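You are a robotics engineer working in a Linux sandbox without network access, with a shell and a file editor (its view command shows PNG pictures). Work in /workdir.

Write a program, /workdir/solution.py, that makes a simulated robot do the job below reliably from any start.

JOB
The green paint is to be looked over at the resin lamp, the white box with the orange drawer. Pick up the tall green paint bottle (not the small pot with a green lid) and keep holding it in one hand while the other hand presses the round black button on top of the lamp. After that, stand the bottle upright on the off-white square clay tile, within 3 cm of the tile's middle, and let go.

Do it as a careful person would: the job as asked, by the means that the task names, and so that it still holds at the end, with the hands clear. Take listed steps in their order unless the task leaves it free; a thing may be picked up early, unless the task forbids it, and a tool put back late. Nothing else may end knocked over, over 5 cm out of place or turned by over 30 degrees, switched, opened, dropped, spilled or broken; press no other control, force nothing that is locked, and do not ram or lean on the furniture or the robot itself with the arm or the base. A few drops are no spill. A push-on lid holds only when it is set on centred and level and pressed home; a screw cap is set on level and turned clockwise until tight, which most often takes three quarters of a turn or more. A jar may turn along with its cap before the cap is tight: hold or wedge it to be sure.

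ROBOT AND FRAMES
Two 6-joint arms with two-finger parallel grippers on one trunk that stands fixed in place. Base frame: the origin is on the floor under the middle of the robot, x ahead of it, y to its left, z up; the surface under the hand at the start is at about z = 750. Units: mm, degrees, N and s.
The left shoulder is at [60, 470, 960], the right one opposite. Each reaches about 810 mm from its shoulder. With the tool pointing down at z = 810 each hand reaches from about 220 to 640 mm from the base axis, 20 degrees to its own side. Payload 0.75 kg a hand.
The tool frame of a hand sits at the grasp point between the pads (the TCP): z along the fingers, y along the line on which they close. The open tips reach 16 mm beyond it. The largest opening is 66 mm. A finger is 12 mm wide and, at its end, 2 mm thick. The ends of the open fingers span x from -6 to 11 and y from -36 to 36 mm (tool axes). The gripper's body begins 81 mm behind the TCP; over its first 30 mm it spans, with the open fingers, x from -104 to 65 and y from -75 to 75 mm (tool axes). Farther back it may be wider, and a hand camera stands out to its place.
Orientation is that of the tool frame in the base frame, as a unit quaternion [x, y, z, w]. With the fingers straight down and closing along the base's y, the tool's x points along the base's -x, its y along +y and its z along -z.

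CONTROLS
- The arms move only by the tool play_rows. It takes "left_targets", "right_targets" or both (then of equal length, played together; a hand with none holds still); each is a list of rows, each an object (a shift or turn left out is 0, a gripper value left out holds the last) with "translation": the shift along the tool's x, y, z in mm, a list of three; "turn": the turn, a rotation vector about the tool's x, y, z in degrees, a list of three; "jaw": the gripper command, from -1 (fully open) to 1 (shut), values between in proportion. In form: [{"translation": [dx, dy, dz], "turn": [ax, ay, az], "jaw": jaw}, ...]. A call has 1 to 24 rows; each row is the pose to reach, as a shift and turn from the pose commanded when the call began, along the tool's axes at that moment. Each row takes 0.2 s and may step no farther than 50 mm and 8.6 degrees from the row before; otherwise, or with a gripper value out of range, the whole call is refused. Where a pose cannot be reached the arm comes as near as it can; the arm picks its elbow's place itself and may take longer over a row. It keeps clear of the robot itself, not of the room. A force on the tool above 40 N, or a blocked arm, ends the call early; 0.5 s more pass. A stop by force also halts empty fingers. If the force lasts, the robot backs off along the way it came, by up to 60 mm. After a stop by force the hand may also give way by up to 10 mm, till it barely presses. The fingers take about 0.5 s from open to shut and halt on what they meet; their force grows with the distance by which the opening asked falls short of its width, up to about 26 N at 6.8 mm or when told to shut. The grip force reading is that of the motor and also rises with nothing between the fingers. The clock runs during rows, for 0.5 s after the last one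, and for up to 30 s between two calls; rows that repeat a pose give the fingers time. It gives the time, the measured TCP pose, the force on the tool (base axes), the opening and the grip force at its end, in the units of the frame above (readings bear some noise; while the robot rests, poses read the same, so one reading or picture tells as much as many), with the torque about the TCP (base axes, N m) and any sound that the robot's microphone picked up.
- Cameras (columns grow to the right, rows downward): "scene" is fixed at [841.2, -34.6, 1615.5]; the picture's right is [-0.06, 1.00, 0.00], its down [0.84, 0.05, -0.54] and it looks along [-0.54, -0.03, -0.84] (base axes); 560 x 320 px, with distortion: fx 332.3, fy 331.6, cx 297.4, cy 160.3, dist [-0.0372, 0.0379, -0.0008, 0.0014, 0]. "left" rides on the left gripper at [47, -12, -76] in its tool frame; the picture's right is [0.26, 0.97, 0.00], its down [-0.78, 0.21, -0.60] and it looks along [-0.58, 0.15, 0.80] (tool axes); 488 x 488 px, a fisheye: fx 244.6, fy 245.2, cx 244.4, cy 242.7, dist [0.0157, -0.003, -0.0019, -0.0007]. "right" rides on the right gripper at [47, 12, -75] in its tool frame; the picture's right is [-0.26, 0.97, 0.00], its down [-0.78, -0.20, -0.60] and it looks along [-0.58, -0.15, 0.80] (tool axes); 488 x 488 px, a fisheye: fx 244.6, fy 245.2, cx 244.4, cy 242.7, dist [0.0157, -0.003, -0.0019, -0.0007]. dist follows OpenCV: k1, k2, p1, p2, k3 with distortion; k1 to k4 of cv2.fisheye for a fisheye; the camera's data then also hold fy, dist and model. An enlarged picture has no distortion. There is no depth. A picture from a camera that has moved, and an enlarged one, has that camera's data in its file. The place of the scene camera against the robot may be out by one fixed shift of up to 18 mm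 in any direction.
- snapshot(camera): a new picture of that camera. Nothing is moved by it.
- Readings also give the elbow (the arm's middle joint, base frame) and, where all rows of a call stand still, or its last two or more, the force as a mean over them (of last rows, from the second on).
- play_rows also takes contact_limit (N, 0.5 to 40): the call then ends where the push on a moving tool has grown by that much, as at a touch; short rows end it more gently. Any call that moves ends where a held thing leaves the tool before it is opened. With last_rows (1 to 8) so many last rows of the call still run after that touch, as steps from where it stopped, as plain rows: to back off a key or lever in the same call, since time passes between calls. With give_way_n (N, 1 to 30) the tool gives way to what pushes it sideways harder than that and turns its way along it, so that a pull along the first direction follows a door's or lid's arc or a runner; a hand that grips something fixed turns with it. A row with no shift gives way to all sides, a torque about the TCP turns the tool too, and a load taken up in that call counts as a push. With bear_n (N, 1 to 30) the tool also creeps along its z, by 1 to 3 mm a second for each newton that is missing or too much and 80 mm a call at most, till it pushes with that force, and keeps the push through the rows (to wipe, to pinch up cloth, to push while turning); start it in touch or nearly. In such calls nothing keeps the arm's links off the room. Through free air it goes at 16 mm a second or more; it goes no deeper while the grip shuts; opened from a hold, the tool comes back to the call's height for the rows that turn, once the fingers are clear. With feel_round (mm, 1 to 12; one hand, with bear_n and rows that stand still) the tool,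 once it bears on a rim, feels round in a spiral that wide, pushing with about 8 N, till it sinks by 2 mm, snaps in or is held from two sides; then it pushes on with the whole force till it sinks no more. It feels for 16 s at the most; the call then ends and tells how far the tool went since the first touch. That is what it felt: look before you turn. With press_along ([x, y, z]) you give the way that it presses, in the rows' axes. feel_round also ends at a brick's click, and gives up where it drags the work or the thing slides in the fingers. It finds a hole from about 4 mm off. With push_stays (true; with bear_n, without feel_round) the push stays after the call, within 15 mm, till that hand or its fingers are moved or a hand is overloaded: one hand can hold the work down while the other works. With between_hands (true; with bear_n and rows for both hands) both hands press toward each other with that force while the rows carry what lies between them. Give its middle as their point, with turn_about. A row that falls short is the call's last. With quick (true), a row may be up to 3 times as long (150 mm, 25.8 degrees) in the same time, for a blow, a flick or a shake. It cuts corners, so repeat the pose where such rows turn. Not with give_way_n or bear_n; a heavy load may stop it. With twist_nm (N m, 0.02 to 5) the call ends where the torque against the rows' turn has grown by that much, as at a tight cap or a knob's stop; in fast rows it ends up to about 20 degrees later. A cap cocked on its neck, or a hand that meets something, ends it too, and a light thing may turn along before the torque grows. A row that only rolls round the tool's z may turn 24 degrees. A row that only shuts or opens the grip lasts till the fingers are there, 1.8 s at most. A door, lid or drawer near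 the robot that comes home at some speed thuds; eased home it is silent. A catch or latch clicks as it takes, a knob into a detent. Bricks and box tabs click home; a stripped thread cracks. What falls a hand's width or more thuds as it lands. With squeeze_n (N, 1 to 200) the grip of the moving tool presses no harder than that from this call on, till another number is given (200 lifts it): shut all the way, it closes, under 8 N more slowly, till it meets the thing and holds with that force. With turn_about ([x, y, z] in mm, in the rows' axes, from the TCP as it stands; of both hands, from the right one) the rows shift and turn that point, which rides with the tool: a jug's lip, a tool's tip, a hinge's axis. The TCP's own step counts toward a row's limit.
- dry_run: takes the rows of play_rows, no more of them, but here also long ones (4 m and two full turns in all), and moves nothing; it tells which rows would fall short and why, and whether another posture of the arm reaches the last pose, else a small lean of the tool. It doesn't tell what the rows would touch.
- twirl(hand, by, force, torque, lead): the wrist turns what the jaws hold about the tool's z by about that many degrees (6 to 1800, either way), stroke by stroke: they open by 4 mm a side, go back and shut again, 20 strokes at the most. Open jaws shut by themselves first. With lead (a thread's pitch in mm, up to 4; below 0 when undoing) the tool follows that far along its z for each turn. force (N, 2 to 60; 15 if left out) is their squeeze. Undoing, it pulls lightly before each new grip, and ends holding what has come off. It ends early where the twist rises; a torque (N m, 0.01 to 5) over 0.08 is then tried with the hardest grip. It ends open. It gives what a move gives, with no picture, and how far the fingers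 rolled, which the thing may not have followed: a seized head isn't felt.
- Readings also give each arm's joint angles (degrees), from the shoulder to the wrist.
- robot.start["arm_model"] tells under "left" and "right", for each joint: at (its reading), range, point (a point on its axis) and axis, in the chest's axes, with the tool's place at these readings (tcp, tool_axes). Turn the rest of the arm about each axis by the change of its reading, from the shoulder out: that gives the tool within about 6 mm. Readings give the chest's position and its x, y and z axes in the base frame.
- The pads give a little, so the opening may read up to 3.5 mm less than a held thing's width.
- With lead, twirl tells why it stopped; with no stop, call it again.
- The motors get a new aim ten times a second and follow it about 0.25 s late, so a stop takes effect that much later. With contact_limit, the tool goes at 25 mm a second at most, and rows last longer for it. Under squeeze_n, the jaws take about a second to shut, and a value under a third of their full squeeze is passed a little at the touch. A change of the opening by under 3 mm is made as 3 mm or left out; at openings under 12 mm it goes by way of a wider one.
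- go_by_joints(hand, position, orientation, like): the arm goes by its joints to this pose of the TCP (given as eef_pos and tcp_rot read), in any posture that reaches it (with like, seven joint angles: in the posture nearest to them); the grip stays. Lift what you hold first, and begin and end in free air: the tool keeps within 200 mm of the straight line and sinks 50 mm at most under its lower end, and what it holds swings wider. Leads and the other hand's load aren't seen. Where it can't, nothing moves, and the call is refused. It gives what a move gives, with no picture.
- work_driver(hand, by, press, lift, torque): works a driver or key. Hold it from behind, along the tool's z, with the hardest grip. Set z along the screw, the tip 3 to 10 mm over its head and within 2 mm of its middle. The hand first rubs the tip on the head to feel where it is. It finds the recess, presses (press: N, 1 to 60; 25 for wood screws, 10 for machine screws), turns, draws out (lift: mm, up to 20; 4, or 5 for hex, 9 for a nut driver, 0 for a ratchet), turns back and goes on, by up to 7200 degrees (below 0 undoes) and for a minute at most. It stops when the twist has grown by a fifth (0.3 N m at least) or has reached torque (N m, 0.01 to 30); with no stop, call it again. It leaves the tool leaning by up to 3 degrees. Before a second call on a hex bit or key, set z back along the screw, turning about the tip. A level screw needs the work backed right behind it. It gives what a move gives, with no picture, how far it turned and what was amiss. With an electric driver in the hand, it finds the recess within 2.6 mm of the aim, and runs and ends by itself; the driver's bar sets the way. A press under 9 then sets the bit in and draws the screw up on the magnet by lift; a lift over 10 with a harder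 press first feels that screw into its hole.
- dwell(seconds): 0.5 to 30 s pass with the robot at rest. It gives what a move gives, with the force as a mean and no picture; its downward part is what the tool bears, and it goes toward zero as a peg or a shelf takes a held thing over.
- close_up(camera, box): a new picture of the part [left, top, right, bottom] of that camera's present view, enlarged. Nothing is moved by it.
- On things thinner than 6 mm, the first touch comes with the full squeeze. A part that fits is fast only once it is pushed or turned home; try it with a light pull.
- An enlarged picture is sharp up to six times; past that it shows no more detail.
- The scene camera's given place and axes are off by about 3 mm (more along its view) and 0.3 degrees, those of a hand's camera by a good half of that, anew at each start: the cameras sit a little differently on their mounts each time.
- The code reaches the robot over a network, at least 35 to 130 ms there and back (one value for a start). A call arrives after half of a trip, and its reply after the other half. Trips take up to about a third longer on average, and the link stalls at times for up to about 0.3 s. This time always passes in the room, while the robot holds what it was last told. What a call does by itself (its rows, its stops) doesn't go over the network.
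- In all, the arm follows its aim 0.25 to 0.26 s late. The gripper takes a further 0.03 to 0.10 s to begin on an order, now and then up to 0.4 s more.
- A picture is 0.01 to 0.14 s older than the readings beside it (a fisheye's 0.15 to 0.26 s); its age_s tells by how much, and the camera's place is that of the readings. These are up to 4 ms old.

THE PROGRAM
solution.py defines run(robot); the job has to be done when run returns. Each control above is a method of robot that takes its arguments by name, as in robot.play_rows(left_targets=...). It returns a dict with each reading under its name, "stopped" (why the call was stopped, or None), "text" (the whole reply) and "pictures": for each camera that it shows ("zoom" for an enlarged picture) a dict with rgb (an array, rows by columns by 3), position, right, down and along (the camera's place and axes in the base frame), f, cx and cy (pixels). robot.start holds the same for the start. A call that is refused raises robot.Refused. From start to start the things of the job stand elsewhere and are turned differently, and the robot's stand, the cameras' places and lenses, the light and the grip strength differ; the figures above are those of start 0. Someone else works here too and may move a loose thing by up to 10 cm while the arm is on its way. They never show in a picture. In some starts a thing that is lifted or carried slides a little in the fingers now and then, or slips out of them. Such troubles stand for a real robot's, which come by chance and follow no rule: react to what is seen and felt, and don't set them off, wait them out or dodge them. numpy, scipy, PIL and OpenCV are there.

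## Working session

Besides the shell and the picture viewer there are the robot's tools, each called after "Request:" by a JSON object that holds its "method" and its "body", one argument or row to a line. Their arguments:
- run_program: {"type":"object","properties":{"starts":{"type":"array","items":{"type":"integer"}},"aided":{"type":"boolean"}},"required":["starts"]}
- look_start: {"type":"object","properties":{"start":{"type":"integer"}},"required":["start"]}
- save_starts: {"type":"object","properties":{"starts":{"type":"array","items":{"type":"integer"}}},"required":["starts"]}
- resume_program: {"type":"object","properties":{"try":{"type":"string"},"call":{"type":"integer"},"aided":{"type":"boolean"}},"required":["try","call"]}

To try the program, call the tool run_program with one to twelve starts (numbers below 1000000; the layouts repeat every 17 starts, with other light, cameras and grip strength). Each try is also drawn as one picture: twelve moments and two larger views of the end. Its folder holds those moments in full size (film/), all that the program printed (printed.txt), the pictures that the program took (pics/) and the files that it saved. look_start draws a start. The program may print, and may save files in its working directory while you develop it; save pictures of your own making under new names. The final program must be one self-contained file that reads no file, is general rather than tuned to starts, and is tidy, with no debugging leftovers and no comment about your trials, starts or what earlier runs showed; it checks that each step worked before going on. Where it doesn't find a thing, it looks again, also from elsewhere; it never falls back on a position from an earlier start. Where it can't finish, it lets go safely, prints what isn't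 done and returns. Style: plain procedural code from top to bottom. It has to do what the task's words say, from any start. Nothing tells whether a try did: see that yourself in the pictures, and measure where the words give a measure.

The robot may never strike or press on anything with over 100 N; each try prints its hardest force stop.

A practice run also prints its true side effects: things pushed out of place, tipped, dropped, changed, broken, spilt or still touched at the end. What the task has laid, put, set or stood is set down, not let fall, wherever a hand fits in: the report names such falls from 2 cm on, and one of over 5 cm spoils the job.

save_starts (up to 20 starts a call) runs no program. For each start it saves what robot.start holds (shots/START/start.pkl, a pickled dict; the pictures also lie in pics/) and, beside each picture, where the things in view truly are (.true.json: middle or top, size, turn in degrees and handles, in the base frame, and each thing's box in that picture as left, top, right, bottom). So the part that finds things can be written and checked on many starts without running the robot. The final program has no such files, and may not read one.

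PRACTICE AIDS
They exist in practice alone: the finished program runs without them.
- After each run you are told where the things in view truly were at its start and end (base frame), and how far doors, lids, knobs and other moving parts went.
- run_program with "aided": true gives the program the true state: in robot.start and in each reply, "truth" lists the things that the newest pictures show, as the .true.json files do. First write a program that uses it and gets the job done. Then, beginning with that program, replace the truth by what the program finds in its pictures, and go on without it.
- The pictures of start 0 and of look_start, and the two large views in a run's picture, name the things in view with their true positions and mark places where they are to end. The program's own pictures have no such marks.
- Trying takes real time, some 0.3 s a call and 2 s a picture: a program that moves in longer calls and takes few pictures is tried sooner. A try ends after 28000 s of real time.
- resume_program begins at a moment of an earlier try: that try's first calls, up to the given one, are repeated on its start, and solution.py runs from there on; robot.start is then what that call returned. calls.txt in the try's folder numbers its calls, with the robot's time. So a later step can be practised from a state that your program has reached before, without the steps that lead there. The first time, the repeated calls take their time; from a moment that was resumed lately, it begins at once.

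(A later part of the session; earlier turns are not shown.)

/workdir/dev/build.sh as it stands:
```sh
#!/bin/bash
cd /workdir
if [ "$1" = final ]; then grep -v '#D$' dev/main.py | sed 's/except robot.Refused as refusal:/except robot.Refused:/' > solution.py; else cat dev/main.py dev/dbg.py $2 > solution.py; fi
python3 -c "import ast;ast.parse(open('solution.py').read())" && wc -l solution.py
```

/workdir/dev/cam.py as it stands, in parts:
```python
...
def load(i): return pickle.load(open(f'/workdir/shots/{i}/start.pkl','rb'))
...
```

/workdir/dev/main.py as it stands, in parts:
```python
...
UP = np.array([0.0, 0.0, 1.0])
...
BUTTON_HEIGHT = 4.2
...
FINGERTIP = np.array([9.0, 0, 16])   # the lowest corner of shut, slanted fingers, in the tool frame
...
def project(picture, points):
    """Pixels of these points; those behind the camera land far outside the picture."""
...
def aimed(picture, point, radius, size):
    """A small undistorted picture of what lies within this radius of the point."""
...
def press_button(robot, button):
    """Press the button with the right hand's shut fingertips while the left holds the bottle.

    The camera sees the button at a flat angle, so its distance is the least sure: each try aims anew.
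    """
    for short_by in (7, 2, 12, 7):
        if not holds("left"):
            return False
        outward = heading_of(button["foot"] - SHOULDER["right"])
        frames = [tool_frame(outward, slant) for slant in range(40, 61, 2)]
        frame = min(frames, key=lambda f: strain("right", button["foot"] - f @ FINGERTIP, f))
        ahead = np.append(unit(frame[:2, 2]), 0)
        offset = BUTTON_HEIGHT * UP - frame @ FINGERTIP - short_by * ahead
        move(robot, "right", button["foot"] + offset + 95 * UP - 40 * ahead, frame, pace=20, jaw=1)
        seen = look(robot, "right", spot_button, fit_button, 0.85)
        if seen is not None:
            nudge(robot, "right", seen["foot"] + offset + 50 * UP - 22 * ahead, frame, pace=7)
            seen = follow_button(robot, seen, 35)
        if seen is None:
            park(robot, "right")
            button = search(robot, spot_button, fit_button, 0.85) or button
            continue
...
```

View /tmp/aim.png

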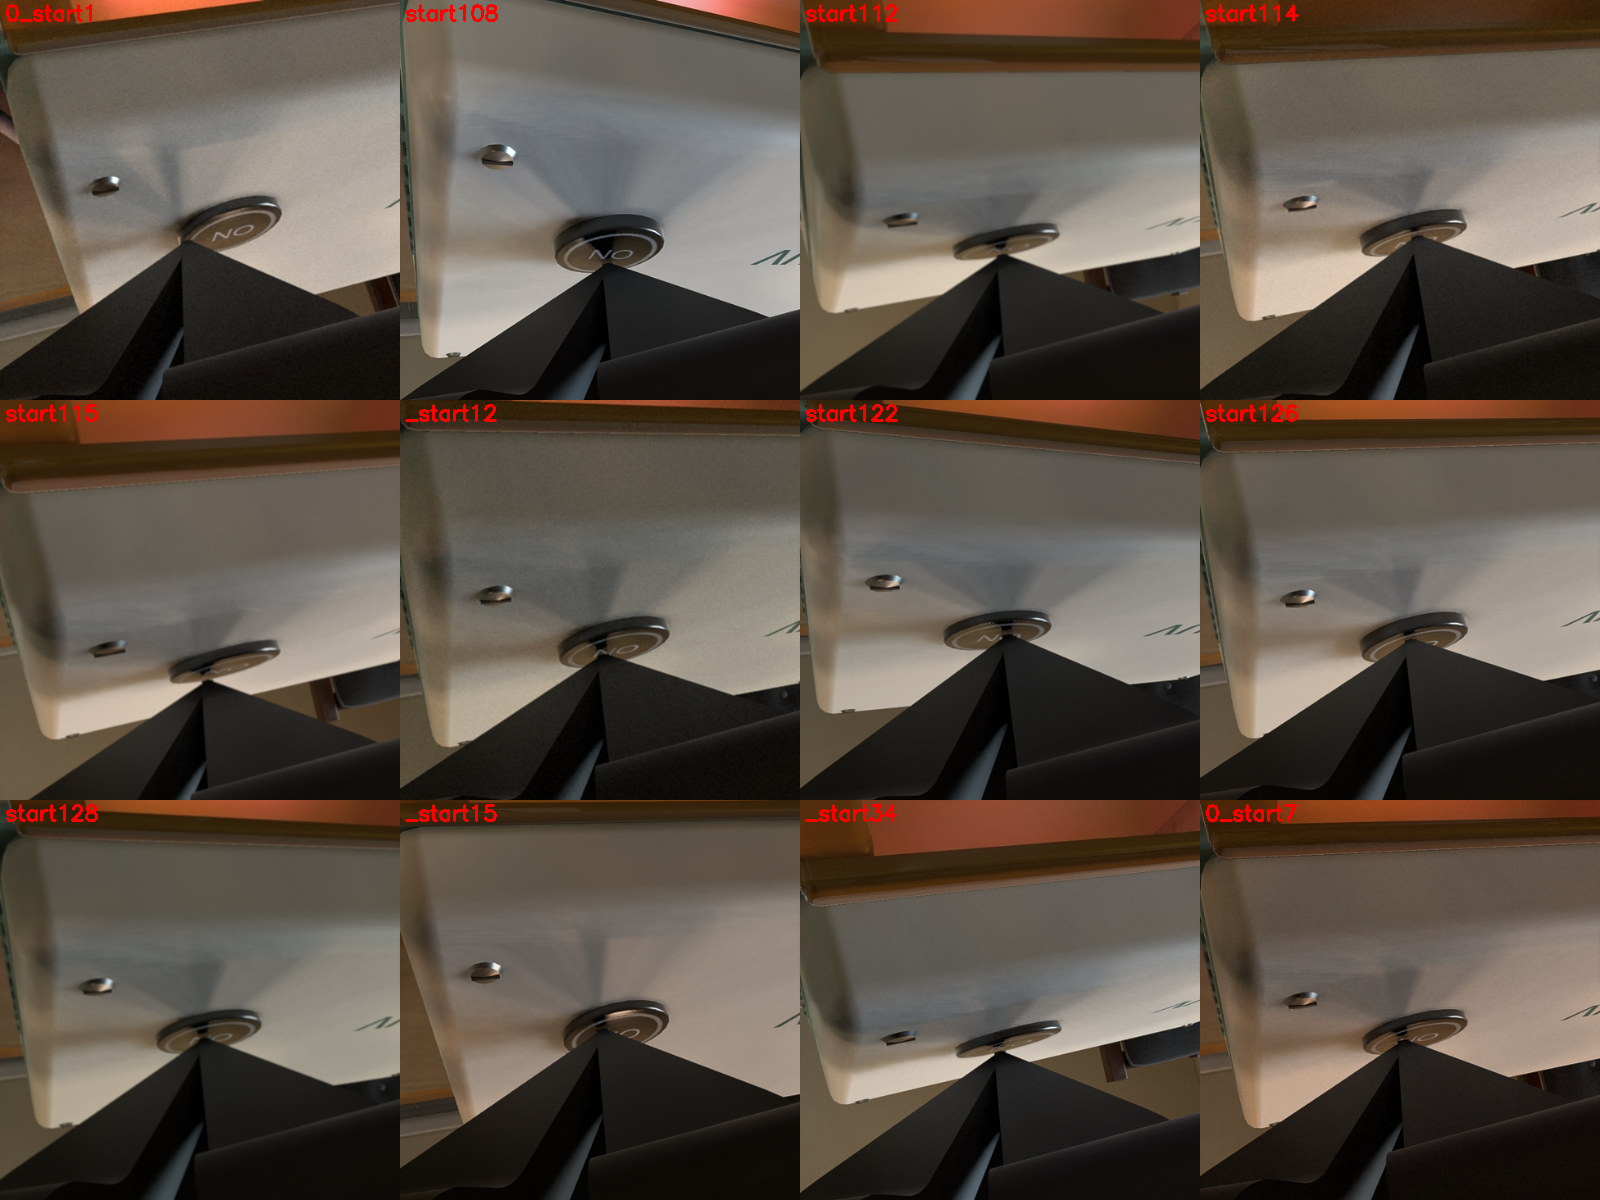

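```bash
cd /workdir && export OMP_NUM_THREADS=1 && grep -v guess runs/020_start1/log.txt | tail -22 | cut -c1-220; cat > dev/an_aim3.py <<'EOF'
import sys,pickle,glob,numpy as np,cv2
src=''.join(l for l in open('dev/main.py') if not l.rstrip().endswith('#D'))
exec(src)
ims=[]
for d in sys.argv[1:]:
    data=pickle.load(open('runs/'+d+'/aim.pkl','rb'))
    row=[]
    for tag,(p,R),foot,pic,zoom in data[:3]:
        tip=p+R@FINGERTIP
        v=aimed(pic,(tip+foot)/2,55,500)
        im=np.clip(v['rgb']*1.3,0,255).astype(np.uint8).copy()
        for P,c in ((tip,(255,0,0)),(p+R@[0,0,16],(255,255,0)),(foot+BUTTON_HEIGHT*UP,(0,255,0))):
            q=project(v,P)[0]; cv2.circle(im,tuple(int(x) for x in q),3,c,-1)
        row.append(im)
    ims.append(np.hstack(row))
cv2.imwrite('/tmp/aim.png',np.vstack(ims)[:,:,::-1])
EOF
python3 dev/an_aim3.py 020_start1 020_start108 020_start115
```

```text
      close-up [ 681.3 -180.6  840. ] axis [-0.1 -0. ] 0.96 1.0 
park>travel>move l 4.5 [ 351.2  420.7 1086.7] lag [-1.2 -0.7  3.3] F [12 -3  7] w 66.0 J [  8 -18 104   1  84  -1] 
park>travel>move r 5.9 [ 352.9 -418.7 1086.4] lag [-2.9 -1.3  3.6] F [13  3  8] w 66.0 J [  9 -17 103   0  84   0] 
press_button>move r 10.7 [ 632.4 -205.6  956.3] lag [1.6 3.  0.5] F [-17  -8   0] w 66.0 J [24 30 77  0 27  0] 
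press_button>nudge r 13.4 [ 662.9 -191.   904.2] lag [ 1.3  2.  -0.3] F [-17  -8   2] w 66.0 J [24 40 70  0 22  0] 
    button [ 689.9 -173.3  834.4] axis [0.9 1.4] 0.94 1.0 tool [28.6  4.5 71.2]
press_button>nudge r 15.5 [ 679.6 -178.8  885.6] lag [ 0.5  2.3 -1.7] F [-23 -10   1] w 66.0 J [25 46 63  0 24  0] 
    button [ 684.  -175.7  838.7] axis [1.3 1.5] 0.94 1.0 tool [30.2  0.9 36.2]
press_button>push_down r 16.8 [ 677.4 -179.2  878.8] lag [-2.   1.3 -0.9] F [8 3 3] w 66.0 J [25 46 64  0 22  1] 
press_button>push_down r 17.8 [ 674.1 -180.5  871.2] lag [-1.9  1.5  2.7] F [10  4  2] w 66.0 J [25 46 66  0 21  1] 
press_button>push_down r 18.7 [ 673.9 -180.3  870. ] lag [-2.6  1.  -0.1] F [9 3 3] w 66.0 J [25 46 66 -1 21  1] 
press_button>push_down r 19.7 [ 672.4 -180.9  866.3] lag [-1.8  1.3 -0.4] F [8 2 4] w 66.0 J [25 46 67 -1 20  1] 
press_button>push_down r 20.6 [ 672.9 -180.6  866.5] lag [-2.   1.  -4.6] F [3 1 5] w 66.0 J [25 46 67 -1 20  1] 
press_button>push_down r 21.6 [ 673.1 -180.3  865. ] lag [-2.3  0.6 -7.1] F [4 2 5] w 66.0 J [25 46 67 -1 19  1] 
press_button>push_down r 22.6 [ 673.  -180.2  860.4] lag [-2.3  0.1 -6.5] F [3 0 6] w 66.0 J [25 46 67 -1 18  1] 
press_button>push_down r 23.5 [ 673.3 -180.1  859.2] lag [-2.8 -0.5 -9.3] F [2 1 6] w 66.0 J [25 46 67 -1 18  1]  heard: click
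click off target [ 0.5  0.7 -1.3]
press_button>push_down r 25.2 [ 674.6 -179.5  858.2] lag [ -6.7  -2.3 -21.5] F [ 1  0 12] w 66.0 J [25 47 68 -1 16  1] 
press_button>swing_up r 27.4 [ 674.5 -177.4  901. ] lag [ 3.   0.2 30.5] F [ 7  4 -7] w 66.0 J [25 42 69  0 16  0] 
```

View /tmp/aim.png

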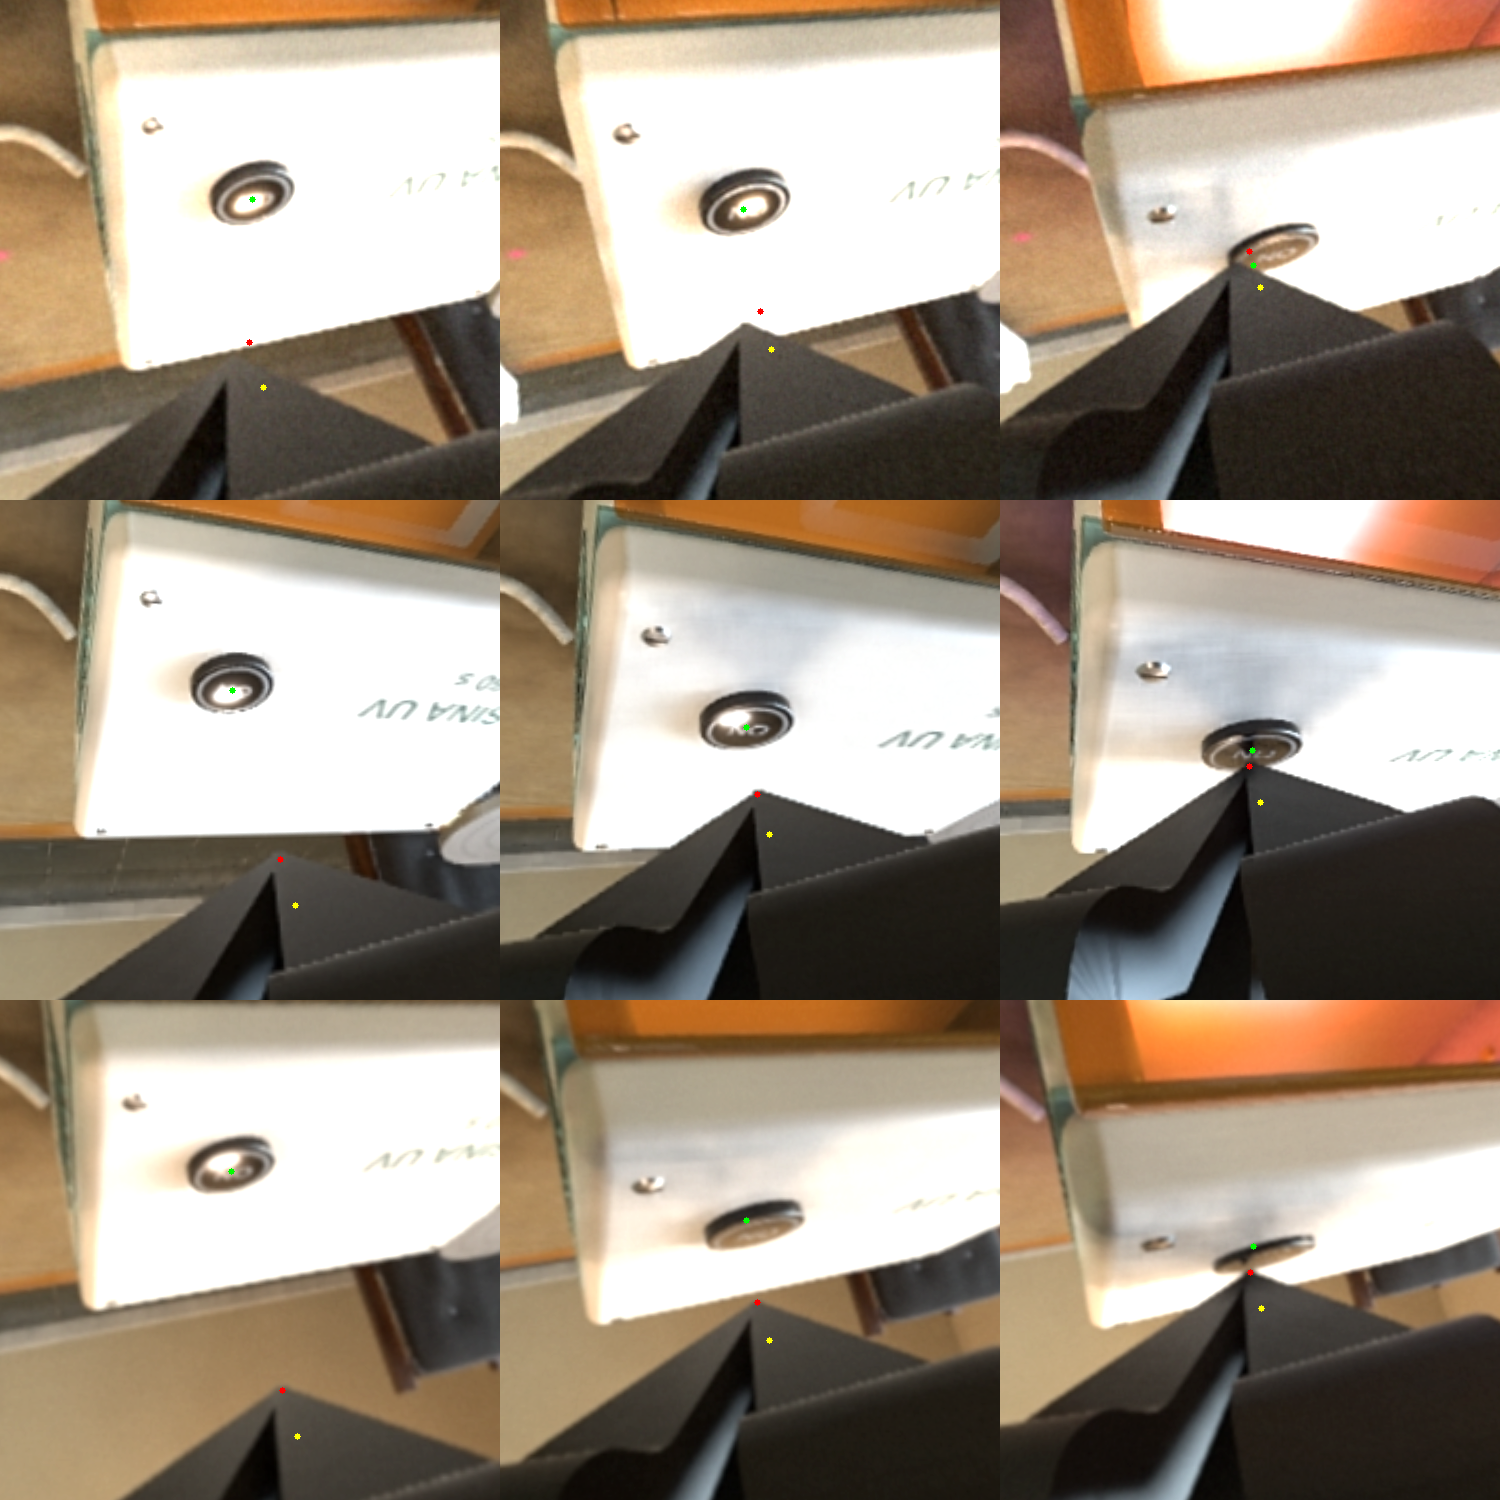

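```bash
cd /workdir && python3 - <<'EOF'
s=open('dev/main.py').read()
s=s.replace("for short_by in (7, 2, 12, 7):","for short_by, aside in ((7, 0), (12, 0), (7, 7), (7, -7), (1, 0), (7, 0)):")
s=s.replace("offset = BUTTON_HEIGHT * UP - frame @ FINGERTIP - short_by * ahead\n","offset = BUTTON_HEIGHT * UP - frame @ FINGERTIP - short_by * ahead + aside * frame[:, 1]\n")
s=s.replace("The camera sees the button at a flat angle, so its distance is the least sure: each try aims anew.","The camera sees the button at a flat angle, so after a miss the aim is shifted a little.")
open('dev/main.py','w').write(s)
EOF
dev/build.sh final && grep -n "dbg\|#D" solution.py; python3 -m pyflakes solution.py 2>/dev/null; awk 'length>120' solution.py | wc -l; sed -n '/^def press_button/,/^# ---/p' solution.py
```

```text
836 solution.py
0
def press_button(robot, button):
    """Press the button with the right hand's shut fingertips while the left holds the bottle.

    The camera sees the button at a flat angle, so after a miss the aim is shifted a little.
    """
    for short_by, aside in ((7, 0), (12, 0), (7, 7), (7, -7), (1, 0), (7, 0)):
        if not holds("left"):
            return False
        outward = heading_of(button["foot"] - SHOULDER["right"])
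        frames = [tool_frame(outward, slant) for slant in range(40, 61, 2)]
        frame = min(frames, key=lambda f: strain("right", button["foot"] - f @ FINGERTIP, f))
        ahead = np.append(unit(frame[:2, 2]), 0)
        offset = BUTTON_HEIGHT * UP - frame @ FINGERTIP - short_by * ahead + aside * frame[:, 1]
        move(robot, "right", button["foot"] + offset + 95 * UP - 40 * ahead, frame, pace=20, jaw=1)
        seen = look(robot, "right", spot_button, fit_button, 0.85)
        if seen is not None:
            nudge(robot, "right", seen["foot"] + offset + 50 * UP - 22 * ahead, frame, pace=7)
            seen = follow_button(robot, seen, 35)
        if seen is None:
            park(robot, "right")
            button = search(robot, spot_button, fit_button, 0.85) or button
            continue
        nudge(robot, "right", seen["foot"] + offset + 28 * UP, frame, pace=7)
        if pose("right")[0][2] > seen["foot"][2] + offset[2] + 15:
            seen = follow_button(robot, seen, 12) or seen
        clicked = push_down(robot, seen["foot"] + offset)
        swing_up(robot, "right")
        if clicked:
            return True
    if holds("left"):
        raise RuntimeError("the button did not click")
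    return False


# ---------------------------------------------------------------- the tile
```

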